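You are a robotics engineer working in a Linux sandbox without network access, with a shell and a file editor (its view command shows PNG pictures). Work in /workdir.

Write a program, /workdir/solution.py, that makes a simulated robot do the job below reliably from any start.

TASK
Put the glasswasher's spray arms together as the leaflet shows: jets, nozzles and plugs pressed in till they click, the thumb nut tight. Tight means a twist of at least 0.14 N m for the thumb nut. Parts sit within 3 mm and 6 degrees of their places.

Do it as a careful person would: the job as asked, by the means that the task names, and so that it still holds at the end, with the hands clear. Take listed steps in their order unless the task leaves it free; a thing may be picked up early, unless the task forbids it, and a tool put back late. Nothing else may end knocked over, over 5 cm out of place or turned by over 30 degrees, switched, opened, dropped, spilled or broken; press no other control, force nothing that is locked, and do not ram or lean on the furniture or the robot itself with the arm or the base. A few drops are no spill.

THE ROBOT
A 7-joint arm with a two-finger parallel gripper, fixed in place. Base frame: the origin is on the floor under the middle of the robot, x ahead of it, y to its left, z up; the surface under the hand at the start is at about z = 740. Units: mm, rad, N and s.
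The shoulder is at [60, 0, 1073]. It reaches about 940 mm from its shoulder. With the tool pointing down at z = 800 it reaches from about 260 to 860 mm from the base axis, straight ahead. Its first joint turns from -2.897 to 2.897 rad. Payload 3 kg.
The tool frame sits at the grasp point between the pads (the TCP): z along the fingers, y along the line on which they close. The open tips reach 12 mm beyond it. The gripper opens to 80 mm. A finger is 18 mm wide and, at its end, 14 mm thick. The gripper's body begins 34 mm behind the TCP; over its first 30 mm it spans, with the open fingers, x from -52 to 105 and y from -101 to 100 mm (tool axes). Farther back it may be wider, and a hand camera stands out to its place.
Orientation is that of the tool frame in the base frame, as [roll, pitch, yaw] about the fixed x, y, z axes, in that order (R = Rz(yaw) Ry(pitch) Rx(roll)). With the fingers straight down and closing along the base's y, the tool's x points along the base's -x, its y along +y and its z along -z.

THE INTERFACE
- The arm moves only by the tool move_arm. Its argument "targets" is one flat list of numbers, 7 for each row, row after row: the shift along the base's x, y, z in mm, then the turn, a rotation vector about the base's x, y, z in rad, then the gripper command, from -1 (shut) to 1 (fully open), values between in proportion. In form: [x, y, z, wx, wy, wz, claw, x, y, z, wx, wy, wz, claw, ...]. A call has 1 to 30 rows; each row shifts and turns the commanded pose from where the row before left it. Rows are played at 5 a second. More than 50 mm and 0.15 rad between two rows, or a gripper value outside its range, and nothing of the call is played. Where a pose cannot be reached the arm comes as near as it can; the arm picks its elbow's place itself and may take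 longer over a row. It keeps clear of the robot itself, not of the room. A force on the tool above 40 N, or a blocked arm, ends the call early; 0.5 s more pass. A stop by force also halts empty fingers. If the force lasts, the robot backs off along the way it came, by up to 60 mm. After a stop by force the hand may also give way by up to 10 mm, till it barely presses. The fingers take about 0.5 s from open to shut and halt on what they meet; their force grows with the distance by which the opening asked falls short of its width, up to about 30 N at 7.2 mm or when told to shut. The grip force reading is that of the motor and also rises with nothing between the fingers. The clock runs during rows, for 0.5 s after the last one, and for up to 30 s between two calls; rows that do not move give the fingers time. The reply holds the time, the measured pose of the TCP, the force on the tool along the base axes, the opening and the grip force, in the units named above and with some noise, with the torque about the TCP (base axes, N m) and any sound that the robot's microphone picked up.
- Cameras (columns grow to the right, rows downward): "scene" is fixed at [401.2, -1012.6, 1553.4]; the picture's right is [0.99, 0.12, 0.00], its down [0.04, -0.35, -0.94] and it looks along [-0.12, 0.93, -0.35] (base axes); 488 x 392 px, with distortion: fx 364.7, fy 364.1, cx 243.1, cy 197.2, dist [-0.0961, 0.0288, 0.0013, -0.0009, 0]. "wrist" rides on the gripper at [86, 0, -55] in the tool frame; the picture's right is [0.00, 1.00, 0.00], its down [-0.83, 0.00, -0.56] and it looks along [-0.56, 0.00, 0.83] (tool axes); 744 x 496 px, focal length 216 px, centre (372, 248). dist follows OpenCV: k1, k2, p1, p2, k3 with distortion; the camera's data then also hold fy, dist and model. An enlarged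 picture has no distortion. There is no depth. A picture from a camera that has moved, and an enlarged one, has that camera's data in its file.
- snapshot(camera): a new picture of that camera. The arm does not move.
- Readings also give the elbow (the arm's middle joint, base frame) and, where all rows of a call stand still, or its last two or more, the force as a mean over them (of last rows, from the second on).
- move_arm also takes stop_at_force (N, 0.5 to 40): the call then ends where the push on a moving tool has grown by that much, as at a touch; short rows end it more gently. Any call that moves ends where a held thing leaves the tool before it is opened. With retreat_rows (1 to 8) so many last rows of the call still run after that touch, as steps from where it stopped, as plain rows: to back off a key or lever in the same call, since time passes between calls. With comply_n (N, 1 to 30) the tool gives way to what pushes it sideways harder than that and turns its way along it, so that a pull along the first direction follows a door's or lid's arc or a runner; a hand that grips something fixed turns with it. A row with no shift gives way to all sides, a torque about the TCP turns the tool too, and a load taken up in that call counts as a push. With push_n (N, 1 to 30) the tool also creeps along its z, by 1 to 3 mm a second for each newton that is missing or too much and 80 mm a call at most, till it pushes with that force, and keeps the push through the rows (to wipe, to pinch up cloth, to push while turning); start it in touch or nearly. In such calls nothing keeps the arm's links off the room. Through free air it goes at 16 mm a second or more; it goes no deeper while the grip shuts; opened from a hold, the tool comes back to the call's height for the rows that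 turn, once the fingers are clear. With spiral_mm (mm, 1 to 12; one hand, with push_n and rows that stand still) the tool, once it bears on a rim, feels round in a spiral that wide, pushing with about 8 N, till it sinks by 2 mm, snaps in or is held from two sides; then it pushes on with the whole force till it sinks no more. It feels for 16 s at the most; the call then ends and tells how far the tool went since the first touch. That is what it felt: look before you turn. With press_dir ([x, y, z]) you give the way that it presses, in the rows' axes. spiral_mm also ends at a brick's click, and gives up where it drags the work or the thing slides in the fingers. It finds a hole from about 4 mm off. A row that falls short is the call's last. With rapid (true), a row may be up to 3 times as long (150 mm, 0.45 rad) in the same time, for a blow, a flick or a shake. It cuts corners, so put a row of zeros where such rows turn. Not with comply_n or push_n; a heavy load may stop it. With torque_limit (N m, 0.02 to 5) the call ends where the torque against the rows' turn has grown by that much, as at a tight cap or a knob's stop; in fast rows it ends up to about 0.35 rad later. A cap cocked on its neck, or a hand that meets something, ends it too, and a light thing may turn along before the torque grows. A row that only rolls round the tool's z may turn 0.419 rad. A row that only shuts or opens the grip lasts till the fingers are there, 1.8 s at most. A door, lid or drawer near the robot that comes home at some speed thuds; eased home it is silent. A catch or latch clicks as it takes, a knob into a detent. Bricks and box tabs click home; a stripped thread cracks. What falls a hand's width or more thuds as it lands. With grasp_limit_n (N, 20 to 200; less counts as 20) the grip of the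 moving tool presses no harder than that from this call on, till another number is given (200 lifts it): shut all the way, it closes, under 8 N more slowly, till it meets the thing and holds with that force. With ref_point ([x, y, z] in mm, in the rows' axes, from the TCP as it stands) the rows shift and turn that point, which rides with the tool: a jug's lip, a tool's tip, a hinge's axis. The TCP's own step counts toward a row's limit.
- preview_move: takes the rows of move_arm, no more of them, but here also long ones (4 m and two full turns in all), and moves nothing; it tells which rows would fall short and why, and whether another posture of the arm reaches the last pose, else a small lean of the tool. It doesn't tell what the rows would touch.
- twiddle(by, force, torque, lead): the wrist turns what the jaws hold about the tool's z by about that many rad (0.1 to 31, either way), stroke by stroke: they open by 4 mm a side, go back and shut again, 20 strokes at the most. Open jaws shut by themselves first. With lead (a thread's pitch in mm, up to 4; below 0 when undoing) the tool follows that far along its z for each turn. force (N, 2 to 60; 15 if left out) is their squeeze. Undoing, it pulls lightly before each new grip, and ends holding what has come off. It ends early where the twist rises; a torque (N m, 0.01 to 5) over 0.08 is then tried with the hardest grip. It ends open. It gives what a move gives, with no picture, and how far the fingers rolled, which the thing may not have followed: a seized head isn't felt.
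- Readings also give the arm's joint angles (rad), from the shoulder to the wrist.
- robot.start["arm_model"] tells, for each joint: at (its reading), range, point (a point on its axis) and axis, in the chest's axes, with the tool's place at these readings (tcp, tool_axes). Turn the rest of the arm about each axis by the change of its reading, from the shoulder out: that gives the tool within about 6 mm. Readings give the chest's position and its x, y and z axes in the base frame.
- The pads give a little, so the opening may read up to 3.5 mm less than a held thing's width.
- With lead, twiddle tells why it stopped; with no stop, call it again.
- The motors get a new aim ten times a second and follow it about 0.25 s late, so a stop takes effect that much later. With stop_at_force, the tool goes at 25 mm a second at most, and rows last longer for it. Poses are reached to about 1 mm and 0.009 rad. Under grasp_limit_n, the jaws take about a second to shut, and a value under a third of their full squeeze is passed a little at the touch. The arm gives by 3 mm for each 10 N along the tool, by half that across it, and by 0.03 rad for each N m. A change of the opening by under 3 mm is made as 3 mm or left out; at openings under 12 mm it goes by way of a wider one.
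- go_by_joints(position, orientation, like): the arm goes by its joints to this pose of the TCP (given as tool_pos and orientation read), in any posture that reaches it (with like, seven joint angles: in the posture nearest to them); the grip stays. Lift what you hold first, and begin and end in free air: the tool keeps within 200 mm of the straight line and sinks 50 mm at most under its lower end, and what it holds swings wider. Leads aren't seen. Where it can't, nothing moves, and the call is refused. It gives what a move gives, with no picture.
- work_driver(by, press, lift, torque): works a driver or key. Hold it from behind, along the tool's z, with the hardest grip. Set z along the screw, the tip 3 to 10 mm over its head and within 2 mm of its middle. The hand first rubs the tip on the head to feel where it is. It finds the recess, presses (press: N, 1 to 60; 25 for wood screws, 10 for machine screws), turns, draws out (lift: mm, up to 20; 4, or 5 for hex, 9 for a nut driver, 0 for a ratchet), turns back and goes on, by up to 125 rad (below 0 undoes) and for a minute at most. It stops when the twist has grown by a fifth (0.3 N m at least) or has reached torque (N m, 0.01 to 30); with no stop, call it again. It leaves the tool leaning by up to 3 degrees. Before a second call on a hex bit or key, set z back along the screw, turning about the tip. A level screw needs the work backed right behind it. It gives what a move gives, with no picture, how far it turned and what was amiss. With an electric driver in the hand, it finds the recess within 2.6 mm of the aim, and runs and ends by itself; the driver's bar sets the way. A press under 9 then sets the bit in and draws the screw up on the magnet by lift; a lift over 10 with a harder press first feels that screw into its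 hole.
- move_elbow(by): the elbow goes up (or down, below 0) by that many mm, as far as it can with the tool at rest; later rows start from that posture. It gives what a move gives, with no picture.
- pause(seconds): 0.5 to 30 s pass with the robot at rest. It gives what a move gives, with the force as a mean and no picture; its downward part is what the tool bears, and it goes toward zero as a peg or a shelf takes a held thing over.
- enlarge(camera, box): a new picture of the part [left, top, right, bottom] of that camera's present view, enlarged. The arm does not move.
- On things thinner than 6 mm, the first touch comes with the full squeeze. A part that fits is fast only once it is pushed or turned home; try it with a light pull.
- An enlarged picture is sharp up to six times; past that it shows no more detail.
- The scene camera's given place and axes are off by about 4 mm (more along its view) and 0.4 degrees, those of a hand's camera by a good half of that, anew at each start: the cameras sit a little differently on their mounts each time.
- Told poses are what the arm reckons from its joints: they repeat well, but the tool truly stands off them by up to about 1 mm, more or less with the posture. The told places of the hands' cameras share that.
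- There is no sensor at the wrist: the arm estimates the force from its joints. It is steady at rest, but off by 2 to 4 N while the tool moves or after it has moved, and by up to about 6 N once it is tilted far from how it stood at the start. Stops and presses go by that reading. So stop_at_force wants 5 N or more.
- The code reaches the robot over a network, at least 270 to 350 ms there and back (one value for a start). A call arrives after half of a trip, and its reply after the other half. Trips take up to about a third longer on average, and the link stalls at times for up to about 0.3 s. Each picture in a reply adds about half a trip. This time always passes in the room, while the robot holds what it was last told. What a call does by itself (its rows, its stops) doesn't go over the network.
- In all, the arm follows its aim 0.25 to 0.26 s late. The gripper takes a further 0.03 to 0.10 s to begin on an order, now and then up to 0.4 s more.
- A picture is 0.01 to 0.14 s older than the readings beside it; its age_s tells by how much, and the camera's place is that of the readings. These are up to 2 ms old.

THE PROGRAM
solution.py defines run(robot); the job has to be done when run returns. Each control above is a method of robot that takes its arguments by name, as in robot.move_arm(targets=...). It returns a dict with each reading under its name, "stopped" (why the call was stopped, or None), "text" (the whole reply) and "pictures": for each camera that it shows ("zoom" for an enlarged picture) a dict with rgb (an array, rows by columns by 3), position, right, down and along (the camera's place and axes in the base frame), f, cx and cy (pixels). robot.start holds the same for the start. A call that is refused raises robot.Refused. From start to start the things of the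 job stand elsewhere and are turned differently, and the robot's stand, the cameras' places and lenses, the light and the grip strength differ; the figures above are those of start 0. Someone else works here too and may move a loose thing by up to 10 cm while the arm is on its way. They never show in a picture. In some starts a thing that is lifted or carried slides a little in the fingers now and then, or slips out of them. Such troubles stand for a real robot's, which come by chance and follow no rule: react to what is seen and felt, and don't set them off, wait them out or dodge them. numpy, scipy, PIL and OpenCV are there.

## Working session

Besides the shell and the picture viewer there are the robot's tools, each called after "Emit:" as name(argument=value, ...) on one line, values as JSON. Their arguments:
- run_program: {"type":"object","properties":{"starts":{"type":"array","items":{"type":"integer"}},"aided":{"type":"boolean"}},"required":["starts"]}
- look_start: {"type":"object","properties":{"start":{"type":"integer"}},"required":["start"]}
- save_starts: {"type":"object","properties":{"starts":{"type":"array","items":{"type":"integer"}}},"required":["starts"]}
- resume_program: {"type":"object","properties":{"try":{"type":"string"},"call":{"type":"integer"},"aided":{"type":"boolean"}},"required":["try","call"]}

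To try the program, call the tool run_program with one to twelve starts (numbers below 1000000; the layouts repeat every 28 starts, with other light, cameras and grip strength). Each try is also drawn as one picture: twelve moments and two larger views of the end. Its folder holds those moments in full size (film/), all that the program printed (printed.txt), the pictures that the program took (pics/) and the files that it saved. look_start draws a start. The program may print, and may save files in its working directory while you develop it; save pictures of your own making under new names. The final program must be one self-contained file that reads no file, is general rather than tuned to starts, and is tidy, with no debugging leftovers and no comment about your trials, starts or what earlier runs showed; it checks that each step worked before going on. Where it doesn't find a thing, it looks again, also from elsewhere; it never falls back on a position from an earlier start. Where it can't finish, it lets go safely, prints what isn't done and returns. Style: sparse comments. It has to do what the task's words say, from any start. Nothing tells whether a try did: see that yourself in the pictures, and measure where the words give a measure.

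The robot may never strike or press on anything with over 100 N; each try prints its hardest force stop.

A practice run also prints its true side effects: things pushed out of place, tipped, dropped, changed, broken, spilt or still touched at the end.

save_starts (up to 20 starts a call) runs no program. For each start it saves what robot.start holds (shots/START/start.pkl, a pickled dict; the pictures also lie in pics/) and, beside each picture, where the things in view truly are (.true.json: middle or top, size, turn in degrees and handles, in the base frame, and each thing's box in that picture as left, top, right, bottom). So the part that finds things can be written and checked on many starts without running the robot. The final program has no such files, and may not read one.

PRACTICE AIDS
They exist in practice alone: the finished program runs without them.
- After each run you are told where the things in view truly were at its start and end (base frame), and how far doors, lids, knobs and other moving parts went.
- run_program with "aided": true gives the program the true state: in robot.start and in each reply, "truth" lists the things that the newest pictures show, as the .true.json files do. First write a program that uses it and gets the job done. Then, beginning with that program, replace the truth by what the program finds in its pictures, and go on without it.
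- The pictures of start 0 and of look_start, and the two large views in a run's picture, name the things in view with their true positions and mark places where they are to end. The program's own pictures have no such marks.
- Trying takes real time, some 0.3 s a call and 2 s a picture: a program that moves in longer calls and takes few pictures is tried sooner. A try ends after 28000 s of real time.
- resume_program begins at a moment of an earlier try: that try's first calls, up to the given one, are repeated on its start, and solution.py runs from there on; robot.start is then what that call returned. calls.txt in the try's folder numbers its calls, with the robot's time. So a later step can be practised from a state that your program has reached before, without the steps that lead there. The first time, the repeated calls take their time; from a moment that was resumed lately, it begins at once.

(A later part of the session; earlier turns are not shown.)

```bash
cd /workdir; cat src/75_plan.py src/80_bench.py; cat dev/lg.sh dev/trace.py
```

```text
SPINS = rot_z(np.radians(np.arange(0, 360, 12)))
HALF_TURNS = rot_z(np.array([0, np.pi]))
HOVER = 65.0
SIGHT_LINE = np.outer(np.linspace(0.3, 0.9, 9), CAMERA_AT)
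TILTS = np.radians([0, 12, -12, 24, -24, 33, 39, -33, 45, -39, -45, 52, -52, 60, -60, 68, 76, 84, 90])


def own_frame(part):
    """The thing's frame; a round part's is spun till its y is level."""
    return part.R if part.shape in ARMS else frame_about(part.axis) @ rot_z(np.pi / 2)


def side_grip(shape, tilt, cost, spread=9):
    """The ways to pinch a round part's side with the hand at one tilt to its axis."""
    turn, (low, high) = tool_frame(0.0, tilt), shape.band
    spots = np.array([[x, 0, z] for x in np.arange(-spread, spread + 1, 3.0) for z in np.arange(-1, 15.1, 1.5)])
    line = spots[:, None] + np.linspace(-0.5, 0.5, 31)[:, None] * (high - low) * turn[2]
    touch = ((np.abs(line[..., 0]) < 7.8) & (line[..., 2] < 11)).mean(1) * (high - low)
    costs = ramp(touch, 11, 4) ** 2 + 0.025 * np.abs(spots[:, 0]) + 0.004 * spots[:, 2]
    return SimpleNamespace(turn=turn, places=((low + high) / 2 * UP - spots @ turn.T)[touch > 4], costs=costs[touch > 4],
                           width=2 * shape.radius, cost=cost, spins=SPINS, true=True)


def top_grip(shape):
    """A pinch of a ring's topmost millimetres, for where the fingers cannot get down beside it."""
    grip = side_grip(shape, 0.0, 0.0)
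    grip.places, grip.costs = np.array([(shape.high + 8.6) * UP]), np.zeros(1)
    return grip


def bar_grip(yaw, tilt, along, heights, width):
    return SimpleNamespace(turn=tool_frame(yaw, tilt), places=np.array([[along, 0, z] for z in heights]), width=width,
                           costs=0.1 * np.arange(len(heights)), cost=2 * abs(tilt) + 0.025 * abs(along),
                           spins=HALF_TURNS, true=True)


def rolling_grips(shape):
    """Pinches of a spray arm's sleeve or boss along its length, with which it can be rolled over."""
    (handle, width), grips = shape.handle, []
    spots = np.array([[x, 0, z] for x in np.arange(-7.5, 8, 1.5) for z in np.arange(3, 11, 1.0)])
    probes = np.vstack([skin(fingers(width + 6).blocks, 3.5), HAND_SKIN])
    for turn in tool_frame(np.pi / 2, np.radians(np.arange(-180, 180, 15))):
        places = handle - spots @ turn.T
        free = slack([Thing(shape, np.zeros(3))], probes, places, np.tile(turn, (len(spots), 1, 1)), 5.0) > 1.0
        costs = 0.04 * (np.abs(spots[:, 0]) + spots[:, 2])
        grips.append(SimpleNamespace(turn=turn, places=places[free], costs=costs[free], width=width, cost=0.0,
                                     spins=HALF_TURNS, true=True))
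    return grips


def tilt_cost(tilt):
    """A lowered camera sees the seat edge-on, so such tilts are dear."""
    return 0.7 * abs(tilt) + 0.15 * (tilt < 0) + 4.5 * max(-tilt - 0.35, 0)


def fitting_grips(shape):
    """Grips with which a thing can be put in its place, the handiest first."""
    if shape is WASH_ARM:
        return [bar_grip(yaw, tilt, 0, (55, 57), 22.0) for tilt in (0, -0.2, 0.3, -0.4, 0.5, 0.7) for yaw in (np.pi / 2, 0)]
    if shape is RINSE_ARM:
        return [bar_grip(0, tilt, along, (15.5, 17.5), 22.0 if along else 40.0)
                for tilt in (0, -0.2, 0.3, -0.45, 0.55) for along in (0, 33, -33, 50, -50)]
    if shape is NUT:
        return [side_grip(shape, 0.0, 0.0, 0)]
    return sorted((side_grip(shape, tilt, tilt_cost(tilt)) for tilt in TILTS), key=lambda grip: grip.cost)


def grabs(part, yaw):
    """Pinches of a push-fit part from above, across any two spots of it that friction will hold."""
    profile = np.array(part.shape.profile, float)
    section = np.linspace(profile[:-1], profile[1:], 6).reshape(-1, 1, 2)
    outline = (section[..., :1] * heading(np.arange(36) * np.pi / 18) + section[..., 1:] * UP).reshape(-1, 3)
    spots = np.array([[x, 0, z] for x in np.arange(-9, 9.1, 1.0) for z in np.arange(4, 14, 1.2)])
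    grips = []
    for tilt in (0, 0.3, -0.3, 0.6, 0.8):
        for turn in own_frame(part).T @ tool_frame(yaw + np.radians(np.arange(0, 360, 6)), tilt):
            points = outline @ turn
            ends = points[:, 1].min(), points[:, 1].max()
            zones = [points[np.abs(points[:, 1] - end) < 0.6] for end in ends]
            first, second = (zone.mean(0) for zone in zones)
            middle, skew = (first + second) / 2, np.arccos(unit(second - first)[1])
            pads = [spots[:, None] + zone - middle for zone in zones]
            margin = np.min([np.minimum(9 - np.abs(pad[..., 0]), 12 - pad[..., 2]).max(1) for pad in pads], 0)
            costs = ramp(margin, 5, 1) ** 2 + ramp(spots[:, 2], 8, 13) ** 2 + ramp(np.abs(spots[:, 0]), 3, 10) ** 2
            if skew < 0.55:
                grips.append(SimpleNamespace(turn=turn, places=(middle - spots[margin > 1.2]) @ turn.T, costs=costs[margin > 1.2],
                                             width=ends[1] - ends[0], cost=0.5 + 4 * skew ** 2 + abs(tilt),
                                             spins=np.eye(3)[None], true=False))
    return sorted(grips, key=lambda grip: grip.cost)


def goal_set(origins, frames, costs, lifts, seats=None):
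    """Poses in which a thing may be let go, from one of several heights above them."""
    count = len(frames)
    return SimpleNamespace(origins=np.broadcast_to(origins, (count, 3)), frames=np.array(frames),
                           costs=np.broadcast_to(costs, count), lifts=lifts, seats=seats or [None] * count)


class Planner:
    """Chooses the hand's poses for taking and placing; it shuns those that have failed."""

    def __init__(self, arm):
        self.arm, self.failed = arm, []

    def rate(self, things, origins, frames, turn, places, width, margin=6.0):
        """The cost of the hand's pose for each place of a grip and each frame of the thing, and the postures."""
        arm, R, p = self.arm, frames @ turn, origins + (frames @ places.T).transpose(2, 0, 1)
        crowd, strain, q = np.zeros(p.shape[:2]), np.zeros(len(R)), np.zeros((len(R), 7))
        crowd[:, (R[:, 2, 2] > 0.05) | (np.abs(R[:, 2, 1]) > 0.3)] = np.inf

        def check(probes, rise, least, ample):
            k, s = np.nonzero(np.isfinite(crowd))
            if len(k):
                room = slack(things, probes, p[k, s] + rise * UP, R[s], ample)
                crowd[k, s] = np.maximum(crowd[k, s], np.where(room < least, np.inf, 1.5 * ramp(room, ample, least) ** 2))

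        wide = fingers(width + margin).blocks
        check(skin(wide, 30.0), 0, 0.7, 3.0)
        check(HAND_SKIN[::9], 0, 3.0, 12.0)
        live = np.flatnonzero(np.isfinite(crowd).any(0))
        if not len(live):
            return crowd, q
        middle = p[:, live].mean(0)
        q[live], reached = arm.postures(middle, R[live])
        above, lifted = arm.solve(middle + HOVER * UP, R[live], q[live], 10)
        limit, poise = np.minimum(arm.ease(q[live]), arm.ease(above))
        room = arm_slack(things, arm, q[live])
        strain[live] = (ramp(limit, 0.4, 0.08) ** 2 + 1.5 * ramp(poise, 0.16, 0.04) ** 2 + ramp(room, 40, 8) ** 2
                        + 0.3 * (1 + R[live, 2, 2]) + 2 * np.abs(R[live, 2, 1]) + 0.02 * np.abs(q[live, 6]))
        crowd[:, live[~(reached & lifted & (limit > 0.07) & (poise > 0.035) & (room > 6))]] = np.inf
        check(skin(wide, 3.5), 0, 0.7, 3.0)
        check(skin(fingers(width).blocks[[0, 3]], 3.5), 0, 0.7, 3.0)
        check(HAND_SKIN, 0, 3.0, 12.0)
        for rise in (8, 20, 40):
            check(skin(wide, 6.0), rise, 0.7, 3.0)
        for rise in (35, 70):
            check(HAND_SKIN[::2], rise, 3.0, 12.0)
        for pos, frame in self.failed:
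            crowd += 0.8 * (norm(p - pos) < 8) * ((R * frame).sum((1, 2)) > 2.93)
        return crowd + strain, q

    def move(self, things, part, grips, goals, bound=np.inf):
        """The cheapest way to take a thing and bring it to one of the goals, or None."""
        best, own = None, own_frame(part)
        for grip in grips:
            if grip.cost + goals.costs.min() + 0.2 > bound or not len(grip.places):
                continue
            frames = own @ grip.spins
            take, take_q = self.rate(things, part.pos, frames, grip.turn, grip.places, grip.width)
            so_far = grip.cost + grip.costs + take.min(1)
            chosen = np.argsort(so_far)[:10]
            for lift, lift_cost in goals.lifts:
                chosen = chosen[so_far[chosen] + lift_cost + goals.costs.min() < bound]
                if not len(chosen):
                    break
                put, put_q = self.rate(things, goals.origins + lift * UP, goals.frames, grip.turn, grip.places[chosen], grip.width)
                total = so_far[chosen, None] + put + goals.costs + lift_cost
                if part.shape.profile:
                    total += 0.6 * ramp(slack(things, SIGHT_LINE, goals.origins + 22 * UP, goals.frames @ grip.turn, 14.0), 14, 6)
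                row, goal = np.unravel_index(total.argmin(), total.shape)
                if total[row, goal] < bound:
                    k, bound = chosen[row], total[row, goal]
                    spin = take[k].argmin()
                    best = SimpleNamespace(
                        cost=bound, part=part, grip=grip, lift=lift, seat=goals.seats[goal],
                        take_at=part.R.T @ frames[spin] @ grip.places[k], take_turn=part.R.T @ frames[spin] @ grip.turn,
                        take_q=take_q[spin], put_q=put_q[goal], held=Thing(part.shape, -grip.places[k] @ grip.turn, grip.turn.T),
                        target=Thing(part.shape, goals.origins[goal], goals.frames[goal]))
        return best

    def touch(self, things, spots, q):
        """The handiest way to put the shut fingertips on each of the spots in turn: TCP offset, frame and posture."""
        options = []
        for tilt in (0, 0.15, -0.15, 0.3, -0.3, 0.5, -0.5, 0.75, -0.75):
            turn = tool_frame(0.0, tilt)
            place = turn @ [8.0 * np.sign(tilt), 0, -12]
            costs, postures = zip(*(self.rate(things, spot, SPINS, turn, place[None], 0.0, 0.0) for spot in spots))
            costs = np.max(costs, (0, 1)) + 3 * abs(tilt) + 0.3 * (tilt != 0) + 0.1 * np.abs(postures[0] - q).max(1)
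            options += [(cost, spin @ place, spin @ turn, posture) for cost, spin, posture in zip(costs, SPINS, postures[0])]
        cost, *way = min(options, key=lambda option: option[0])
        return way if np.isfinite(cost) else None

    def shun(self, plan):
        R = plan.target.R @ plan.held.R.T
        self.failed += [(plan.part.world(plan.take_at), plan.part.R @ plan.take_turn), (plan.target.pos - R @ plan.held.pos, R)]


TOUR = ((0.0, 0.5, 430), (-1.4, 0.5, 420), (-1.4, -0.4, 200), (1.6, -0.4, 200), (1.6, 0.5, 420), (3.0, 0.3, 430))
SCAN = ((0.0, 0.65), (-1.4, 0.6), (1.5, 0.6), (0.1, -0.35), (2.9, 0.45), (-0.7, 0.75), (0.7, 0.75), (0.0, 0.95))


def box(middle, half, yaw=0.0, height=40.0):
    return Thing(Shape().block(half, 0, 0, height), at_height(middle, TABLE_Z), rot_z(yaw))


def rests_level(thing):
    return thing.axis[2] > 0.95 and TABLE_Z - 3 < thing.pos[2] < RACK_Z + 3


class Bench:
    """What is known about the things on the table, and the looking that keeps it up to date."""

    def __init__(self, hand):
        self.hand, self.foot = hand, at_height(hand.arm.shoulder, 0)
        self.fixtures, self.trays, self.rack = [TABLE], [], None
        self.loose, self.wanted, self.missed_at, self.hints = [], dict(KIT), None, []
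        self.stand, self.mounted = None, []

    def placed(self, part):
        return part.moved(self.stand.pos, self.stand.R)

    def things(self, *but):
        every = self.fixtures + self.loose + [self.placed(part) for part in self.mounted]
        return [thing for thing in every if thing not in but]

    def carries(self, shape):
        return [part for part in self.mounted if part.shape is shape]

    def add_mounted(self, *parts):
        self.mounted += parts
        # The two arms have play between them, so only the upper one is followed.
        below = (WASH_ARM, JET, PLUG) if self.carries(RINSE_ARM) else ()
        self.stand.shape = merged([part for part in self.mounted if part.shape not in below])

    def turn_mounted(self, parts, by):
        self.mounted = [part for part in self.mounted if part not in parts]
        self.add_mounted(*(part.moved(np.zeros(3), rot_z(by)) for part in parts))

    def free_to_turn(self, parts, by):
        corners = np.vstack([part.corners() for part in parts if part.shape in ARMS])
        swept = self.stand.world(corners @ rot_z(-np.linspace(0, by, 16)))
        return distance_to(self.fixtures + self.loose, swept, 10.0).min() > 3

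    def covered(self, shape, reach):
        """The small loose parts of a shape that lie below the mounted arms, within reach of the spindle."""
        return [part for part in self.all_of(shape) if shape not in ARMS and self.carries(WASH_ARM)
                and part.pos[2] < TABLE_Z + 45 and norm((part.pos - self.stand.pos)[:2]) < reach]

    def all_of(self, shape):
        return [thing for thing in self.loose if thing.shape is shape]

    def missing(self, shape):
        return self.wanted[shape] - len(self.all_of(shape))

    def go_to_any(self, poses, obstacles=()):
        for pose in poses:
            try:
                self.hand.travel([*self.things(), *obstacles], *pose)
                return True
            except Retry:
                continue
        return False

    def go_to_see(self, middle, yaw, slant, distance, obstacles=()):
        """Takes the camera to about that viewpoint, or to one near it that the arm can reach."""
        return self.go_to_any([sight_pose(middle, bearing(middle - self.foot) + yaw, slant + lean, distance * scale)
                               for lean, scale in ((0, 1), (0, 0.88), (-0.15, 1), (-0.15, 0.8), (0.15, 0.85))], obstacles)

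    def find_both_trays(self):
        """Wide pictures from high up till two trays are seen side by side."""
        hand, trays, views = self.hand, [], []
        first = bearing(hand.pos - self.foot)
        ways = [way for way in first + 0.55 * np.arange(-6, 7) if abs(way) < 2.8]
        while ways:
            lead = bearing(trays[0].pos - self.foot) if trays else first
            way = ways.pop(int(np.argmin(np.abs(np.array(ways) - lead - 0.1))))
            if not self.go_to_any([(self.foot + radius * heading(way - lag) + height * UP, tool_frame(way, 0.05))
                                   for radius, height, lag in ((420, 1240, 0), (480, 1210, 0.15), (500, 1200, 0.45))]):
                continue
            views.append(hand.look())
            balance(views[-1], views[-1].raw[465:])
            trays = sorted(trays + find_trays(views[-1], self.foot), key=lambda tray: -tray.support)
            for one, other in itertools.combinations(trays, 2):
                if 300 < norm(one.pos - other.pos) < 800 and abs(wrap(one.yaw - other.yaw)) < 0.5:
                    return views[-1], sorted([one, other], key=lambda tray: wrap(bearing(tray.pos - self.foot) - way))
< truncated lines 276-281 >
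...ms_tray.pos) / 2, parts_tray.yaw, parts_tray.R[:, 1]
        wides, centres, hub, leaflet = [wide], [], None, None
        for middle, turn in (((between + arms_tray.pos) / 2, 0.0), (between, -0.7), (between, 0.7)):
            if not (hub and leaflet) and self.go_to_see(middle, turn, 0.3, 540):
                wides.append(hand.look())
                centres.append(hand.look(box(between + 110 * back, 260, yaw).corners()))
                hub = find_level(HUB, centres + wides, Grid(between, 300, 2.5, yaw), [TABLE_Z])
                leaflet = find_leaflet(centres + wides, between + 220 * back + 100 * parts_tray.R[:, 0], yaw)
        if not hub:
            raise GiveUp("the hub was not found")
        arm_views = [hand.look(box(arms_tray.pos, (150, 190), arms_tray.yaw).corners()), *wides]
        self.stand = hub
        self.add_mounted(Thing(HUB, np.zeros(3)))
        self.fixtures += [leaflet] * bool(leaflet) + find_heaps(wides, Grid(between + 200 * back, (700, 450), 6, yaw))
        rack = find_level(RACK, wides, Grid(parts_tray.pos, (170, 220), 3, yaw), [RACK_Z], yaw + np.radians(range(-10, 11, 2)))
        far, near, holes = [], [], rack.pos if rack else parts_tray.world(RACK_IN_TRAY)
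        for turn, slant, distance in TOUR:
            if distance > 300 and self.go_to_see(parts_tray.pos, turn, slant, distance):
                far.append(hand.look(box(parts_tray.pos, (205, 250), yaw).corners()))
            elif distance < 300 and self.go_to_see(holes, turn, slant, distance):
                near.append(hand.look(box(holes, (130, 100), yaw).corners()))
        yaws = yaw + np.radians(np.r_[-10:11:2, 170:191:2])
        racks = (find_level(RACK, [view], Grid(parts_tray.pos, (170, 220), 2, yaw), [RACK_Z], yaws) for view in far)
        self.rack = next(filter(None, racks), None)
        if not self.rack:
            raise GiveUp("the rack was not found")
        calibrate(hand.lens, far + near, self.rack)
        for view in centres + arm_views:
            view.mount(hand.lens.error)
        square = rot_z(yaw + wrap(self.rack.yaw - yaw, np.pi))
        self.trays = [fit(Thing(TRAY, self.rack.pos - square @ RACK_IN_TRAY, square), far + near, (3, 2, 1), level(1, spin=0.01)),
                      fit(arms_tray, arm_views, (12, 8, 5, 3, 2), level(15, spin=0.1))]
        self.fixtures += [self.rack, *self.trays]
        self.stand = find_level(self.stand.shape, centres, Grid(hub.pos, 110, 2), [TABLE_Z]) or hub
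        self.gather(arm_views, box(arms_tray.pos, (200, 240), arms_tray.yaw), ARMS)
        self.gather(far + near, box(parts_tray.pos, (290, 320), yaw), [shape for shape in KIT if shape not in ARMS])
        for shape in KIT:
            self.search(shape)

    def gather(self, views, area, shapes, top=44.0):
        """Finds afresh the loose things of these shapes in an area."""
        half = area.shape.blocks[0, 3:5]
        self.loose = [thing for thing in self.loose
                      if thing.shape not in shapes or (np.abs(area.local(thing.pos)[:2]) > half - 15).any()]
        for shape in shapes:
            if self.missing(shape) <= 0 or not views:
                continue
            others = self.things()
            if shape.profile:
                found = find_push_fits(shape, views, Grid(area.pos, half, 2, area.yaw), others, self.missing(shape), top)
            elif shape in ARMS:
                found = [find_level(shape, views, Grid(area.pos, half + 120, 2.5, area.yaw), [TRAY_Z - 2],
                                    np.radians(np.arange(0, 180, 1.5)), others)]
            else:
                shown = [view.without([thing for thing in others if (thing.shape, shape) == (NOZZLE, WASHER)]) for view in views]
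                found = [find_level(shape, shown, Grid(area.pos, half + 25, 1.5, area.yaw), [TABLE_Z, TRAY_Z, RACK_Z],
                                    others=others, count=5)]
            for thing in filter(None, found):
                least = (0.5 if shape in ARMS else 0.55) if rests_level(thing) else 0.62 if half.max() < 100 else 0.69
                (self.loose if thing.support > least else self.hints).append(thing)

    def scan(self, middle, half, shapes=None):
        """Looks at an area from several sides and finds afresh what lies in it."""
        area, views = box(middle, half), []
        for turn, slant in SCAN:
            if len(views) < 4 and self.go_to_see(area.pos + 12 * UP, turn, slant, 120 + 1.15 * half):
                views.append(self.hand.look(area.corners()))
        if len(views) > 1:
            self.follow_rack(views, area.pos, half + 30)
            top = 125.0 if shapes or middle[2] > RACK_Z + 25 else 44.0
            self.gather(views, area, shapes or [shape for shape in KIT if shape not in ARMS], top)

    def rescan(self, thing, half):
        self.scan(thing.pos, *((180, [thing.shape]) if thing.shape in ARMS else (half,)))

    def search(self, shape):
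        """Looks over the table till no thing of this shape is missing."""
        places = [(self.missed_at, 170)] * (self.missed_at is not None)
        places += [(tray.pos + along * tray.R[:, 1], 200) for tray in self.trays[::-1 if shape in ARMS else 1] for along in (-90, 90)]
        places.insert(-2, (self.stand.pos, 230))
        if norm((places[0][0] - self.stand.pos)[:2]) < 260:
            places.insert(1, (self.stand.pos, 95))
        around = places[0][0] + 270 * heading(np.arange(6) * np.pi / 3)
        places += [(middle, 190) for middle in around if 300 < norm((middle - self.foot)[:2]) < 950]
        for middle, half in places:
            for hint in [hint for hint in self.hints if hint.shape is shape][-1:]:
                self.scan_for(shape, hint.pos, 180 if shape in ARMS else 80)
            self.hints = [hint for hint in self.hints if hint.shape is not shape]
            self.scan_for(shape, middle, half)

    def scan_for(self, shape, middle, half):
        """Scans for a missing thing without forgetting those of its kind that are known."""
        if self.missing(shape) > 0:
            known, self.loose = self.loose, self.loose[:]
            self.scan(middle, half, [shape])
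            self.loose += [thing for thing in known if thing not in self.loose and self.missing(shape) > 0
                           and all(norm(thing.pos - other.pos) > 15 for other in self.loose)]

    def follow_rack(self, views, point, reach):
        if self.rack.distance(point) < reach:
            others = [thing for thing in self.loose if self.rack.distance(thing.pos) < 60]
            trial = fit(self.rack.copy(), views, (4, 2.5, 1.5, 1), level(3, spin=0.02), others)
            if trial.support > 0.55:
                tray = self.trays[0]
                tray.pos, tray.R = trial.world(self.rack.local(tray.pos)), trial.R @ self.rack.R.T @ tray.R
                self.rack.pos, self.rack.R = trial.pos, trial.R

    def follow_loose(self, part, views):
        """Brings a loose thing's pose up to date from close pictures; False where it isn't as believed."""
        shape, others = part.shape, nearby(self.things(part), part.pos, 170 if part.shape in ARMS else 60)
        lean = 1e-5 if abs(part.axis[2]) > 0.99999 else 0.06
        if shape.profile:
            trial = Window(shape, head_middle(part), views, others, 0.7).fit(part.copy(), 6, level(2, 0.4, lean, lean))
            good = trial.support > 0.75
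        else:
            trial = fit(part.copy(), views, (5, 3, 2, 1.5, 1, 1), level(5, 0.7, 0.04 if shape in ARMS else lean, lean), others)
            good = trial.support > 0.5
        if good:
            part.pos, part.R, part.support = trial.pos, trial.R, trial.support
        return good

    def follow_stand(self, views, others=()):
        """Brings the pose of the hub, and of what is on it, up to date from close pictures."""
        stand, turning, best = self.stand, self.carries(WASH_ARM), None
        for turn in (0, 0.07, -0.07, 0.15, -0.15) if turning else (0,):
            trial = Thing(stand.shape, stand.pos, rot_z(stand.yaw + turn))
            fit(trial, views, (5, 3, 2, 1.5, 1, 0.8), level(4, 1.0, 0.1 if turning else 1e-5, 0.003), others)
            best = trial if best is None or trial.support > best.support else best
            if best.support > 0.6:
                break
        if best.support > 0.42:
            self.stand = best
        return best.support > 0.42

    def find_stand(self):
        """Finds the hub afresh after it has been moved or turned."""
        yaws = self.stand.yaw + (np.radians(np.arange(-90, 90, 2)) if self.carries(WASH_ARM) else np.zeros(1))
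        views, area = [], box(self.stand.pos, 210, height=130)
        for turn in (0.0, -1.3, 1.3):
            aside = 140 * heading(bearing(area.pos - self.foot) + turn + np.pi / 2) * bool(self.hand.load)
            if self.go_to_see(area.pos + aside + 70 * UP, turn, 0.4, 380):
                views.append(self.hand.look(area.corners()))
                found = find_level(self.stand.shape, views, Grid(area.pos, 290, 2.5), [TABLE_Z], yaws, count=5)
                if found and found.support > 0.45:
                    self.stand = found
                    return
        raise Retry("the hub was not found")


#!/bin/bash
# usage: lg.sh dir [from to] : brief log
f=/workdir/runs/$1/log.txt
if [ -n "$2" ]; then awk -v a=$2 -v b=$3 '{n=substr($1,2)+0} /^\[[0-9]+\]/ && n>=a && n<=b' $f; else grep -E "${P:-RETRY|False|END|Error|find_stand|thud|left the|File}" $f; fi | sed 's/  */ /g; s/\[ /[/g; s/follow_//; s/look_past_//; s/stopped in row [0-9]*: the force on the tool changed[^|]*/TOUCH/; s/wash //g; s/rinse nozzle/nozzle/g; s/end plug/plug/g; s/===== //'"; s/'//g" | cut -c1-${W:-210}


# ---- development tracing
import pickle, time, traceback, functools
np.set_printoptions(precision=2, suppress=True, linewidth=220)
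_L = []
def log(*a):
    if not _L: _L.append(open('log.txt', 'w'))
    print(*a, file=_L[0], flush=True)
def _nm(t): return getattr(t.shape, 'name', 'x')
def _ds(t): return f"{_nm(t)} {t.pos.round(1)} t{np.degrees(np.arccos(np.clip(t.axis[2], -1, 1))):.0f} s{t.support:.2f}"
_S = SimpleNamespace(n=0, clock=0, calls=0, job=None, pics=0)
def _wrap(cls, name, after=None, before=None):
    f = getattr(cls, name)
    @functools.wraps(f)
    def g(self, *a, **k):
        b = before(self, *a, **k) if before else None; t = time.process_time()
        try: r = f(self, *a, **k)
        except Retry as e:
            if not getattr(e, 'told', 0): log(f'[{_S.calls}] RETRY in {name}: {e} | {_S.job.hand.pos} w{_S.job.hand.width} {_S.job.hand.stopped}'); e.told = 1
            raise
        if after:
            m = after(self, r, b, *a, **k)
            if m: log(f'[{_S.calls}] {name}:', m, f'({time.process_time() - t:.0f}s)' if time.process_time() - t > 3 else '')
        return r
    setattr(cls, name, g)
def _read(self, r, b, reply):
    _S.calls += 1; _S.clock = reply.get('clock', 0)
    if len(_L) < 2: log('start'); _L.append(open('full.txt', 'w'))
    print(f'[{_S.calls}] {_S.clock} {self.pos} F{self.force} M{np.array(reply.get("moment", 0))} w{self.width} {(self.stopped or "")[:40]}', file=_L[1], flush=True)
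    h = [l for l in reply.get('text', '').split('\n') if 'heard' in l]
    if self.stopped or h or 'rolled' in self.text: return f'{self.pos} F{self.force} w{self.width} {(self.stopped or "")[:70]} {h or ""}'
_wrap(Hand, 'read', _read)
def _look(self, v, b, *a, **k):
    _S.calls += 1; v.n = _S.calls
    pickle.dump((self.pos, self.R, self.width, v.told, v.f, v.centre, self.lens.error, self.lens.gain, cv2.imencode('.jpg', v.raw[..., ::-1], [1, 97])[1], _world()), open(f'v{v.n:04d}.pkl', 'wb'))
_SH = {**{s: s.name for s in (*KIT, HUB)}, TRAY: 'tray', RACK: 'rack', LEAFLET: 'leaflet', TABLE.shape: 'table'}
def _pk(t): return t and (_SH.get(t.shape, t.shape.blocks), t.pos, t.R)
def _world():
    B = _S.job.bench
    return dict(fixtures=[_pk(t) for t in B.fixtures], loose=[_pk(t) for t in B.loose], mounted=[_pk(t) for t in B.mounted], stand=_pk(B.stand), load=_pk(B.hand.load), wanted={s.name: n for s, n in B.wanted.items()}, q=B.hand.q, err=B.hand.lens.error, gain=B.hand.lens.gain)
_wrap(Hand, 'look', _look)
def _survey(self, r, b):
    pickle.dump(_world(), open('world.pkl', 'wb'))
    return f'clock {_S.clock} cal {self.hand.lens.error} rack s{self.rack.support:.2f} hub {self.stand.pos} s{self.stand.support:.2f} fixtures {len(self.fixtures)} missing {[s.name for s in KIT if self.missing(s)]}\n  ' + '\n  '.join(_ds(t) for t in self.loose)
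_wrap(Bench, 'survey', _survey)
_wrap(Bench, 'scan', lambda s, r, b, m, h, *a: f'{m} {h} new: {[_ds(t) for t in s.loose if t not in b]} gone: {[_ds(t) for t in b if t not in s.loose]}', lambda s, *a: s.loose[:])
_wrap(Bench, 'follow_loose', lambda s, r, b, p, v: f'{r} d{p.pos - b.pos} a{np.degrees(norm(rotvec(p.R @ b.R.T))):.1f} s{p.support:.2f}', lambda s, p, v: p.copy())
_wrap(Bench, 'follow_stand', lambda s, r, b, *a: f'{r} d{s.stand.pos - b.pos} r{np.degrees(rotvec(s.stand.R @ b.R.T))} s{s.stand.support:.2f}', lambda s, *a: s.stand.copy())
_wrap(Bench, 'find_stand', lambda s, r, b: _ds(s.stand))
def _tl(R): return round(np.degrees(np.arctan2(R[2, 0], -R[2, 2])))
_wrap(Job, 'next_plan', lambda s, p, b, *a: f'===== clock {_S.clock} {_ds(p.part)} cost {p.cost:.2f} w{p.grip.width:.0f} tilts {_tl(p.part.R @ p.take_turn)}/{_tl(p.target.R @ p.held.R.T)} held {p.held.pos.round(0)} lift {p.lift} seat {p.seat.pos[:2].round(0) if p.seat else None} at {p.target.pos.round(0)}')
_wrap(Job, 'take', lambda s, r, b: f'w{s.hand.width}')
_wrap(Job, 'look_past_load', lambda s, r, b, v: f'd{s.hand.load.pos - s.gripped.pos} r{np.degrees(rotvec(s.hand.load.R @ s.gripped.R.T))[1]:.1f} s{s.hand.load.support:.2f}')
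_wrap(Job, 'lower_in', lambda s, r, b, e, n: f'{r} {n} height {s.height_over(s.plan.seat):.1f} F{s.hand.force}')
_wrap(Job, 'press_home', lambda s, r, b, seat: f'{s.hand.clicks > b} {_nm(seat)} {seat.pos[:2].round(0)}', lambda s, seat: s.hand.clicks)
_wrap(Job, 'bring')
_wrap(Job, 'turn_arms', lambda s, r, b, by, **k: f'{by:.2f} {k} yaw {s.bench.stand.yaw:.2f}')
_wrap(Chooser, 'slide', lambda s, r, b, p: f'{_ds(p)} {r and r[1]}')
_wrap(Job, 'drag', lambda s, r, b, p: 'done')
_wrap(Job, 'seated', lambda s, r, b, *a: f'{r} {_ds(_S.fit)} d{_S.fit.pos - s.bench.placed(a[0]).pos}')
_wrap(Job, 'screw_down', lambda s, r, b: s.hand.text.replace('\n', ' | ')[:500])
_wrap(Hand, 'trace', lambda s, r, b, q: 'REFUSED go_by_joints')
_wrap(Window, 'fit', lambda s, r, b, *a, **k: setattr(_S, 'fit', r))
_fit = fit
def fit(*a, **k): _S.fit = _fit(*a, **k); return _S.fit
for _n in ('set_down', 'mount', 'put_back'): _wrap(Job, _n)
_init = Job.__init__
def _new(self, robot): _S.job = self; _S.calls = -1; _init(self, robot)
Job.__init__ = _new
_run = run
def run(robot):
    try: _run(robot)
    except Exception: log(traceback.format_exc()); print('EXCEPTION')
    log('END clock', _S.clock, 'cpu', round(time.process_time()))
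```

```bash
cd /workdir; P="press_home|RETRY|level" W=170 dev/lg.sh 030_start81 | sed -n 1,30p; python3 /tmp/p1.py | tail -5
```

```text
[84] RETRY in take: the part is not where it was | [313.6 562.9 908.9] w26.7 None
[115] press_home: True jet [73. 0.] 
[148] press_home: True jet [-40. 0.] 
[180] press_home: True jet [-73. 0.] 
[190] RETRY in take: the grip missed | [267.1 657.6 766.6] w0.0 None
[204] RETRY in take: the part is not where it was | [278.7 677.2 952.2] w27.0 None
[233] press_home: True jet [106. 0.] 
[264] press_home: True jet [-106. 0.] 
[299] press_home: True jet [40. 0.] 
[331] press_home: True plug [-139. 0.] 
[361] press_home: True plug [139. 0.] 
[488] press_home: True nozzle [-0. -65.] 
[560] press_home: True nozzle [0. 65.] 
[639] press_home: False nozzle [-0. -125.] 
[662] press_home: False nozzle [-0. -125.] 
[671] RETRY in press_home: the nozzle is not in its hole | [-46.9 528.9 1010.6] w0.0 None
[793] RETRY in bring: the hub was moved | [-108.6 585.3 1113.4] w15.8 None
[798] RETRY in bring: the hub was moved | [-104.3 597.7 1113.6] w15.8 None
[828] RETRY in bring: the hub was moved | [-104. 597.6 1113.3] w15.5 None
[833] RETRY in bring: the hub was moved | [-102.5 600.7 1113.5] w15.5 None
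[878] RETRY in press_home: the nozzle is not in its hole | [-37.7 527.4 1010.5] w0.0 None
[919] RETRY in find_stand: the hub was not found | [44. 506.5 1113.1] w15.6 None
[928] RETRY in find_stand: the hub was not found | [44.1 505.4 1112.7] w15.6 None
[(65.0, 'False', np.float64(30.6), np.float64(8.5), '026_start59', '504', array([-1.4, -6.2])), (65.0, 'False', np.float64(32.2), np.float64(8.6), '027_start69', '495', array([ 3.2, -5.8]))]
125 57 fail 3
 force [np.float64(11.5), np.float64(12.4), np.float64(12.6), np.float64(12.8), np.float64(12.8), np.float64(13.3), np.float64(13.4), np.float64(13.4), np.float64(13.5), np.float64(13.5), np.float64(13.6), np.float64(13.6), np.float64(13.7), np.float64(13.8), np.float64(14.1), np.float64(14.2), np.float64(14.2), np.float64(14.2), np.float64(14.4), np.float64(14.4), np.float64(14.4), np.float64(14.6), np.float64(15.0), np.float64(15.2), np.float64(15.8), np.float64(16.0), np.float64(16.2), np.float64(16.2), np.float64(16.6), np.float64(17.0), np.float64(17.4), np.float64(17.7), np.float64(18.3), np.float64(18.7), np.float64(18.8), np.float64(19.2), np.float64(19.3), np.float64(19.4), np.float64(19.8), np.float64(20.0), np.float64(20.4), np.float64(21.5), np.float64(21.7), np.float64(21.7), np.float64(22.0), np.float64(22.6), np.float64(22.9), np.float64(23.0), np.float64(23.0), np.float64(24.2), np.float64(24.6), np.float64(25.0), np.float64(25.2), np.float64(25.4)]
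 depth [np.float64(20.4), np.float64(20.5), np.float64(20.6), np.float64(20.8), np.float64(20.9), np.float64(21.1), np.float64(21.4), np.float64(21.4), np.float64(21.4), np.float64(21.6), np.float64(21.6), np.float64(21.6), np.float64(21.8), np.float64(21.9), np.float64(22.1), np.float64(22.1), np.float64(22.2), np.float64(22.3), np.float64(22.4), np.float64(22.5), np.float64(22.5), np.float64(22.6), np.float64(22.7), np.float64(22.9), np.float64(23.0), np.float64(23.1), np.float64(23.1), np.float64(23.4), np.float64(23.4), np.float64(24.0), np.float64(25.8), np.float64(25.9), np.float64(26.2), np.float64(26.5), np.float64(26.6), np.float64(26.8), np.float64(26.9), np.float64(27.1), np.float64(27.2), np.float64(27.7), np.float64(28.2), np.float64(28.4), np.float64(28.4), np.float64(28.8), np.float64(28.9), np.float64(28.9), np.float64(29.5), np.float64(29.6), np.float64(29.6), np.float64(29.7), np.float64(29.8), np.float64(29.8), np.float64(29.9), np.float64(30.6)]
[(125.0, 'False', np.float64(21.4), np.float64(28.5), '030_start81', '639', array([-4., -5.])), (125.0, 'False', np.float64(6.0), np.float64(29.4), '030_start81', '662', array([ 0.2, -2.1])), (125.0, 'False', np.float64(23.6), np.float64(28.9), '030_start87', '626', array([ 0.5, -5. ]))]
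```

```bash
cd /workdir; awk '{n=substr($1,2)+0} n>=615 && n<=664' runs/030_start81/full.txt | sed 's/  */ /g; s/\[ /[/g' | cut -c1-130; W=150 dev/lg.sh 030_start81 600 662
```

```text
[615] 1220.5 [-36.7 536.7 975.4] F[-0.1 1.2 -2. ] M[-0.11 0.13 -0.03] w0.0 
[616] 1221.8 [-37.1 536.2 955.8] F[-0.4 0.8 -0.6] M[0.03 0.06 0.16] w0.0 
[617] 1224.9 [-37.1 535.8 905.1] F[-1.2 -0.5 -1.6] M[0.14 -0.02 0.04] w0.0 
[619] 1227.4 [-35.8 536. 880.3] F[-1.2 0.7 -0.7] M[0.15 -0.09 0.07] w0.0 
[620] 1228.9 [-36. 535.9 876.8] F[-2.1 0.6 -0.5] M[-0.09 -0.07 0.13] w0.0 
[621] 1230.2 [-37.1 536.1 873.9] F[0.2 0.6 -1.9] M[-0.12 -0.05 0.22] w0.0 
[622] 1231.5 [-36.7 535.9 871.4] F[0.1 0.1 -0.4] M[0.1 0.04 0.14] w0.0 
[623] 1232.8 [-36.7 535.8 868.2] F[-0.9 1. 0.5] M[-0.22 -0.12 0.14] w0.0 
[624] 1234.2 [-36.8 535.9 866.5] F[-0.5 0.2 3.3] M[-0.08 -0.1 0.12] w0.0 
[625] 1235.5 [-37.2 535.8 865. ] F[-1.2 -0.9 5.6] M[0.1 0.07 0.08] w0.0 
[626] 1236.8 [-36.7 535.7 862.8] F[-0.8 -1.1 7.1] M[0.05 0.1 0.17] w0.0 
[627] 1238.1 [-36.8 535.9 860.7] F[-2.4 -1.5 7.7] M[0. -0.17 0.19] w0.0 
[628] 1239.3 [-37. 535.8 859.1] F[-2.3 -1.8 9.1] M[0.01 -0.03 0.17] w0.0 
[629] 1240.6 [-37.4 535.8 857.6] F[-1.4 -2.9 11.2] M[-0.08 -0.05 0.13] w0.0 
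[630] 1241.9 [-37.5 535.6 856.3] F[-1.8 -2.6 11.6] M[-0.07 -0.02 0.25] w0.0 
[631] 1243.2 [-37.9 535.5 855.4] F[-2.2 -1.7 13.3] M[-0.18 -0.08 0.22] w0.0 
[632] 1244.5 [-37.8 535.5 854.1] F[-3. -2.7 14.8] M[0. -0.04 0.13] w0.0 
[633] 1245.8 [-37.5 535.3 852.5] F[-4.2 -2.3 15.4] M[-0.04 -0.13 0.11] w0.0 
[634] 1247.0 [-38.2 535.1 851.3] F[-3. -4.8 18. ] M[-0.02 -0.16 0.05] w0.0 
[635] 1248.4 [-37.7 535.2 849.9] F[-2.7 -4.3 17.9] M[-0.08 -0.16 0.02] w0.0 
[636] 1249.7 [-38.3 535. 848.4] F[-3.1 -5.4 20.7] M[-0.03 -0.19 0.04] w0.0 
[637] 1251.0 [-38.6 535.6 847.5] F[-5.2 -4.3 20.8] M[0.02 -0.09 0.12] w0.0 
[638] 1254.1 [-36. 533.6 868.4] F[-0.9 1.1 -2.7] M[-0.19 0.01 -0.04] w0.0 
[639] 1255.4 [-36.7 533.4 908.6] F[-0.8 0.6 -2.1] M[-0.1 -0.11 0.03] w0.0 
[640] 1257.5 [-36.6 536. 906.6] F[0.2 0.7 -2.6] M[0. 0.16 0.07] w0.0 
[642] 1260.5 [-36.4 535.8 1001.8] F[0.3 0. -2.3] M[0.09 0.1 0.02] w0.0 
[643] 1262.2 [-33.5 521.3 1010.2] F[-0.9 3. -2.1] M[-0.25 0.1 0.07] w0.0 
[645] 1266.4 [-21.2 537.8 1010.6] F[-0.5 1.1 -2.4] M[-0.05 0.07 0.01] w0.0 
[647] 1270.1 [-36.1 536.3 906.5] F[-0.3 0.8 -0.8] M[-0.07 0.14 0.09] w0.0 
[648] 1272.2 [-32.5 533.2 880.6] F[0. 2.6 -0.3] M[-0.33 0.12 0.24] w0.0 
[649] 1273.6 [-32.7 533.2 876.3] F[-1.1 0.2 -1.4] M[0.02 0.04 0.12] w0.0 
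[650] 1274.9 [-32.9 532.9 873.9] F[-0.4 1.2 -1. ] M[-0.01 -0.03 0.12] w0.0 
[651] 1276.2 [-32.5 532.9 870.8] F[-1.4 0.7 -2.2] M[-0.08 -0.08 0.13] w0.0 
[652] 1277.5 [-33. 532.1 867.9] F[-1.7 1.6 -1.4] M[-0.13 -0.03 0.18] w0.0 
[653] 1278.8 [-33.1 532.3 864.6] F[-0.7 2.4 0.1] M[-0.37 0.11 0.12] w0.0 
[654] 1280.0 [-33.1 531.9 862.4] F[-0.8 1.4 0.9] M[-0.19 -0.1 0.05] w0.0 
[655] 1281.3 [-33.2 532.1 859.5] F[-0.7 1.3 0.5] M[-0.18 0.08 0.11] w0.0 
[656] 1282.6 [-33.4 532. 857. ] F[-1.1 0. 1.1] M[-0.06 0.07 0.16] w0.0 
[657] 1283.9 [-33.9 532. 854.5] F[-0.6 0.4 2.3] M[-0.06 0.06 0.11] w0.0 
[658] 1285.2 [-33.4 531.5 851.8] F[-0.1 -1.3 5.5] M[0.06 0.14 0.2 ] w0.0 
[659] 1286.6 [-33.3 531.2 848.8] F[-1.8 -0.3 4.9] M[-0.07 -0.07 0.13] w0.0 
[660] 1287.9 [-34.1 531.6 846.6] F[-0.6 0.1 5.5] M[-0.1 0.09 0.12] w0.0 
[661] 1291.2 [-33.3 530.5 877.1] F[-1. 0.7 -2.1] M[-0.14 0.02 -0.02] w0.0 
[662] 1292.5 [-33.1 530.2 917.1] F[-1.1 1.6 -1.5] M[-0.01 -0.05 -0.07] w0.0 
[663] 1294.6 [-32.2 533.4 907.1] F[-0.9 1.5 -1.9] M[-0.15 -0.03 0.12] w0.0 
[604] load: d[-0.08 -1.22 -0.13] r0.2 s1.00 
[604] stand: True d[-0.05 0.02 0.23] r[-0.05 0.02 0.13] s0.89 
[607] load: d[-0.13 -0.53 -0.22] r-0.5 s1.00 
[607] stand: True d[0.2 -0.02 0.95] r[-0.03 -0.03 -0.01] s0.87 
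[609] lower_in: True (0, 0) height -6.4 F[-2.3 0.4 1.1] 
[618] stand: True d[0.64 -0.11 0.81] r[0.07 0.04 -0.04] s0.72 
[618] seated: True nozzle [-36.1 536.2 846.3] t0 s0.96 d[0.14 0.14 0.92] 
[639] press_home: False nozzle [-0. -125.] 
[641] stand: True d[-0.59 -0.1 0.64] r[-0.07 -0.04 0.67] s0.51 
[641] seated: False nozzle [-36.1 535.1 844.2] t0 s0.26 d[-0.54 -0.41 -1.95] 
[644] stand: True d[0.25 0.04 -0.56] r[-0.01 -0.16 0.57] s0.64 
[644] seated: False nozzle [-35.1 534.7 838.8] t1 s0.32 d[-0.62 -0.29 -6.7 ] 
[646] stand: True d[-3. -0. -0.04] r[0.01 0.2 2.26] s0.53 
[646] seated: True nozzle [-32.6 533.7 843.5] t0 s0.86 d[-0.03 0.54 -2.06] 
[662] press_home: False nozzle [-0. -125.] 
```

```bash
cd /workdir; awk '{n=substr($1,2)+0} n>=606 && n<=628' runs/030_start87/full.txt | sed 's/  */ /g; s/\[ /[/g' | cut -c1-130; W=150 dev/lg.sh 030_start87 590 720 | grep -v "stand: True"; cat dev/lib.py | head -60
```

```text
[606] 1139.0 [478.8 400.8 878.5] F[-0.9 -1.1 2.4] M[0.29 -0.18 -0.1 ] w0.0 
[607] 1140.5 [478.8 400.8 875. ] F[-1.1 0.2 2.8] M[0.11 -0.17 0.02] w0.0 
[608] 1141.7 [478.9 400.6 872.9] F[-1.5 -0.5 2.3] M[0.17 -0.2 0.01] w0.0 
[609] 1142.9 [479.1 400.7 869.8] F[-1. -0.2 3.4] M[0.19 -0.14 -0.02] w0.0 
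[610] 1144.1 [479. 400.3 866.9] F[-0.7 -0.9 4.3] M[0.11 -0.17 -0.03] w0.0 
[611] 1145.3 [479. 401.4 865.3] F[-0.6 -1.7 7.4] M[0.11 -0.14 -0.05] w0.0 
[612] 1146.5 [479.5 401.8 863.3] F[-0.7 -2.2 9.2] M[0.12 -0.1 -0.12] w0.0 
[613] 1147.7 [479.7 401.5 861.2] F[-1. -2.7 10.9] M[0.17 -0.18 -0.09] w0.0 
[614] 1148.9 [479.4 401.6 859.9] F[-0.9 -2.9 11.5] M[0.17 -0.22 -0.1 ] w0.0 
[615] 1150.1 [480. 401.8 858.1] F[-1.5 -2.8 13.6] M[0.09 -0.1 -0.06] w0.0 
[616] 1151.3 [480.1 401.7 857.3] F[-1.7 -2.9 14.1] M[0.11 -0.13 -0.05] w0.0 
[617] 1152.5 [480.3 401.6 855.8] F[-2.1 -3.8 16.1] M[0.12 -0.11 -0.06] w0.0 
[618] 1153.7 [480.6 401.5 854.6] F[-2. -4. 17.7] M[0.12 -0.09 -0.08] w0.0 
[619] 1154.9 [480.7 401. 853.5] F[-0.9 -3.5 17.8] M[0.05 -0.15 -0.06] w0.0 
[620] 1156.1 [480.5 401.2 852.1] F[-2. -5.7 19.9] M[0.05 -0.08 -0.06] w0.0 
[621] 1157.3 [480.4 400.8 850.7] F[-2. -4.4 21. ] M[0.04 -0.04 -0.01] w0.0 
[622] 1158.5 [480.8 400.7 849.2] F[-2.4 -6.1 23.2] M[0.02 -0.02 -0.06] w0.0 
[623] 1159.7 [480.9 400.8 848.1] F[-2.3 -6.7 24.7] M[0.03 -0.03 0. ] w0.0 
[624] 1160.9 [480.9 400.7 847.1] F[-0.4 -6.1 26.2] M[-0.03 -0.11 -0.03] w0.0 
[625] 1163.9 [478.1 401. 867.3] F[-0.6 -0.5 1.8] M[0.13 -0.07 -0.19] w0.0 
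[626] 1165.1 [478. 400. 906.6] F[-0.7 0.1 1.8] M[0.09 -0.09 -0.13] w0.0 
[627] 1167.2 [478.7 401. 905.7] F[-0.1 -0.3 1.3] M[0.06 0.05 -0.1 ] w0.0 
[592] take: w15.8 
[594] load: d[0.25 -0.84 0.3 ] r0.6 s0.97 
[597] load: d[0.47 -0.52 0.57] r1.0 s0.98 
[599] lower_in: True (0, 0) height -6.4 F[0.1 -1.4 2.9] 
[605] seated: True nozzle [479. 400.8 844.7] t0 s0.97 d[-0.03 0.1 0.54] 
[626] press_home: False nozzle [-0. -125.] 
[628] seated: False nozzle [473.8 399.9 842. ] t1 s0.30 d[0.38 -1.03 -2.99] 
[631] seated: False nozzle [476.8 399.2 837.4] t2 s0.70 d[0.72 -1.03 -7.9 ] 
[633] seated: False nozzle [479.9 399.1 839.3] t1 s0.45 d[-0.74 -0.9 -6.17] 
[635] seated: False nozzle [477.6 399.9 839.3] t1 s0.82 d[-0.76 -0.6 -6.01] 
[635] RETRY in press_home: the nozzle is not in its hole | [468.1 410.9 1009.4] w0.0 None
[643] scan: [478.76 399.65 843.78] 170 new: [nozzle [477.9 399.5 836.8] t7 s0.79] gone: [] 
[643] next_plan: clock 1200.5 nozzle [477.9 399.5 836.8] t7 s0.79 cost 2.85 w17 tilts 17/24 held [-12. 0. 21.] lift 1.0 seat [-0. -125.] at [478. 400.
[646] loose: True d[-0.03 -0.67 -0.05] a1.0 s0.86 
[648] loose: True d[0.13 0.08 -0.04] a0.2 s0.85 
[652] take: w15.6 
[654] load: d[-0.06 -0.61 -0.07] r0.4 s0.89 
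[657] load: d[0.03 -0.83 0.04] r0.8 s0.93 
[659] lower_in: True (0, 0) height -5.8 F[-0.7 -4.2 4. ] 
[665] seated: True nozzle [477.1 401.3 845.6] t0 s0.96 d[0.12 0.05 1.42] 
[684] read: [478.5 399.1 846.5] F[-2.7 -4.9 27.4] w0.0 [heard: snap] 
[686] press_home: True nozzle [-0. -125.] 
[690] next_plan: clock 1277.0 nozzle [618.4 101.6 757.3] t0 s0.95 cost 0.09 w17 tilts 0/0 held [0. 0. 16.] lift 1.0 seat [0. 125.] at [503. 650. 844.]
[693] loose: True d[0.12 -0.13 -0.03] a0.0 s0.93 
[695] loose: True d[0.02 0.06 -0.1 ] a0.0 s0.89 
[699] take: w15.8 
[701] load: d[0.35 -0.49 0.42] r1.1 s0.98 
[704] load: d[0.26 -0.59 0.32] r1.2 s0.97 
[706] lower_in: True (0, 0) height -5.6 F[-0.2 1.3 4.1] 
[712] seated: True nozzle [503.8 649.1 845.4] t0 s0.95 d[-0.04 0.23 2.31] 
import glob,json,pickle,time,os,sys
exec(''.join(open(f).read() for f in sorted(glob.glob('/workdir/src/*.py'))))
np.set_printoptions(precision=2,suppress=True,linewidth=200)
def load(f):
    c=json.load(open(f[:-4]+'.json')); c['rgb']=cv2.imread(f)[...,::-1].copy(); return c
def save(f,im):
    im=np.asarray(im)
    if im.dtype!=np.uint8: im=np.clip(im*140,0,255).astype(np.uint8)
    cv2.imwrite(f,im[...,::-1] if im.ndim==3 else im)
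def truth(s):
    seen={}
    for c in('scene','wrist'):
        for t in json.load(open(f'/workdir/shots/{s%28}/pics/000_{c}.true.json'))['things']: seen[(t['name'],tuple(t['centre']))]=t
    return list(seen.values())
def tile(ims,cols):
    h=max(i.shape[0] for i in ims); w=max(i.shape[1] for i in ims); out=np.zeros((h*-(-len(ims)//cols),w*cols,3),ims[0].dtype)
    for k,i in enumerate(ims): out[k//cols*h:k//cols*h+i.shape[0],k%cols*w:k%cols*w+i.shape[1]]=i if i.ndim==3 else i[...,None]
    return out
def draw(v,things,others=(),im=None,col=(255,0,255)):
    im=v.raw.copy() if im is None else im
    for t in things:
        for u in v.project(visible_edges(t,v,others)[0]): cv2.circle(im,tuple(np.round(u*8).astype(int)),6,col,-1,cv2.LINE_AA,3)
    return im
def dims(make,x,sets,reaches=(3,2,1.5,1,1,.7,.7,.5),lens=None,slack=level(20,1,.1,.003)):
    """sets: list of (thing, views)"""
    from scipy.spatial import cKDTree
    x=np.array(x,float); x0=x.copy(); n=len(x); z0=[t.pos.copy() for t,_ in sets]
    for reach in reaches:
        S=make(*x); P=[make(*(x+.004*np.eye(n)[i])) for i in range(n)]; T=cKDTree(S.edges[:,0]); J=[];O=[];W=[]
        N=n+6*len(sets)+6
        for k,(t,vs) in enumerate(sets):
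            t.shape=S
            for v in vs:
                p,m,o,w,px=match_edges(t,v,reach)
                if not len(p): continue
                i=T.query(t.local(p))[1]; j=np.zeros((len(p),N))
                for c,q in enumerate(P):
                    if len(q.edges)==len(S.edges): j[:,c]=(((q.edges[i,0]-S.edges[i,0])@t.R.T)*m).sum(1)/.004
                j[:,n+6*k:n+6*k+6]=np.c_[m,np.cross(p-t.pos,m)]
                if lens: j[:,-6:]=-np.c_[np.cross(p-v.eye,m)@v.axes/200,m@v.axes]
                J.append(j);O.append(o);W.append(w/np.hypot(.1,.3*px)**2/9)
        J,O,W=map(np.concatenate,(J,O,W)); s=np.zeros(N); pr=np.diag(1/np.r_[np.ones(n)*2,np.tile(slack,len(sets)),np.ones(6)]**2)
        d=np.r_[x-x0,np.concatenate([np.r_[t.pos-z,rotvec(t.R@rot_z(t.yaw).T)] for (t,_),z in zip(sets,z0)]),np.zeros(6)]
        for wd in(2,3,4):
            w=W/(1+((O-J@s)/(reach/wd))**2)**2; H=J.T*w@J+pr; s=np.linalg.solve(H,J.T@(w*O)-pr@d)
        x+=s[:n]
        for k,(t,vs) in enumerate(sets):
            t.pos=t.pos+s[n+6*k:n+6*k+3]; t.R=rot(s[n+6*k+3:n+6*k+6])@t.R
        if lens:
            lens.error=lens.error+s[-6:]
            for t,vs in sets:
                for v in vs: v.mount(lens.error)
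    print(make.__name__,dict(zip(make.__code__.co_varnames,np.round(x,2).tolist())),'sd',np.sqrt(np.diag(np.linalg.inv(H)))[:n],'med',np.median(abs(O)).round(3),[t.pos for t,_ in sets][:3],lens.error if lens else '')
    return x
def views(d,lens=None):
    L=lens or Lens(); out=[]
    for tag,pos,R,w,told,f,c,png in pickle.load(open(d+'/views.pkl','rb')):
        v=View(dict(rgb=cv2.imdecode(png,1),position=told[0],right=told[1][:,0],down=told[1][:,1],along=told[1][:,2],f=f,cx=c[0]+.5,cy=c[1]+.5),L)
        v.hide([Thing(fingers(w),pos,R),Thing(HAND_FRONT,pos,R)],2.5); v.tag=tag; v.hand=(pos,R,w); out.append(v)
    if lens is None: balance(out[0],out[0].raw[465:])
```

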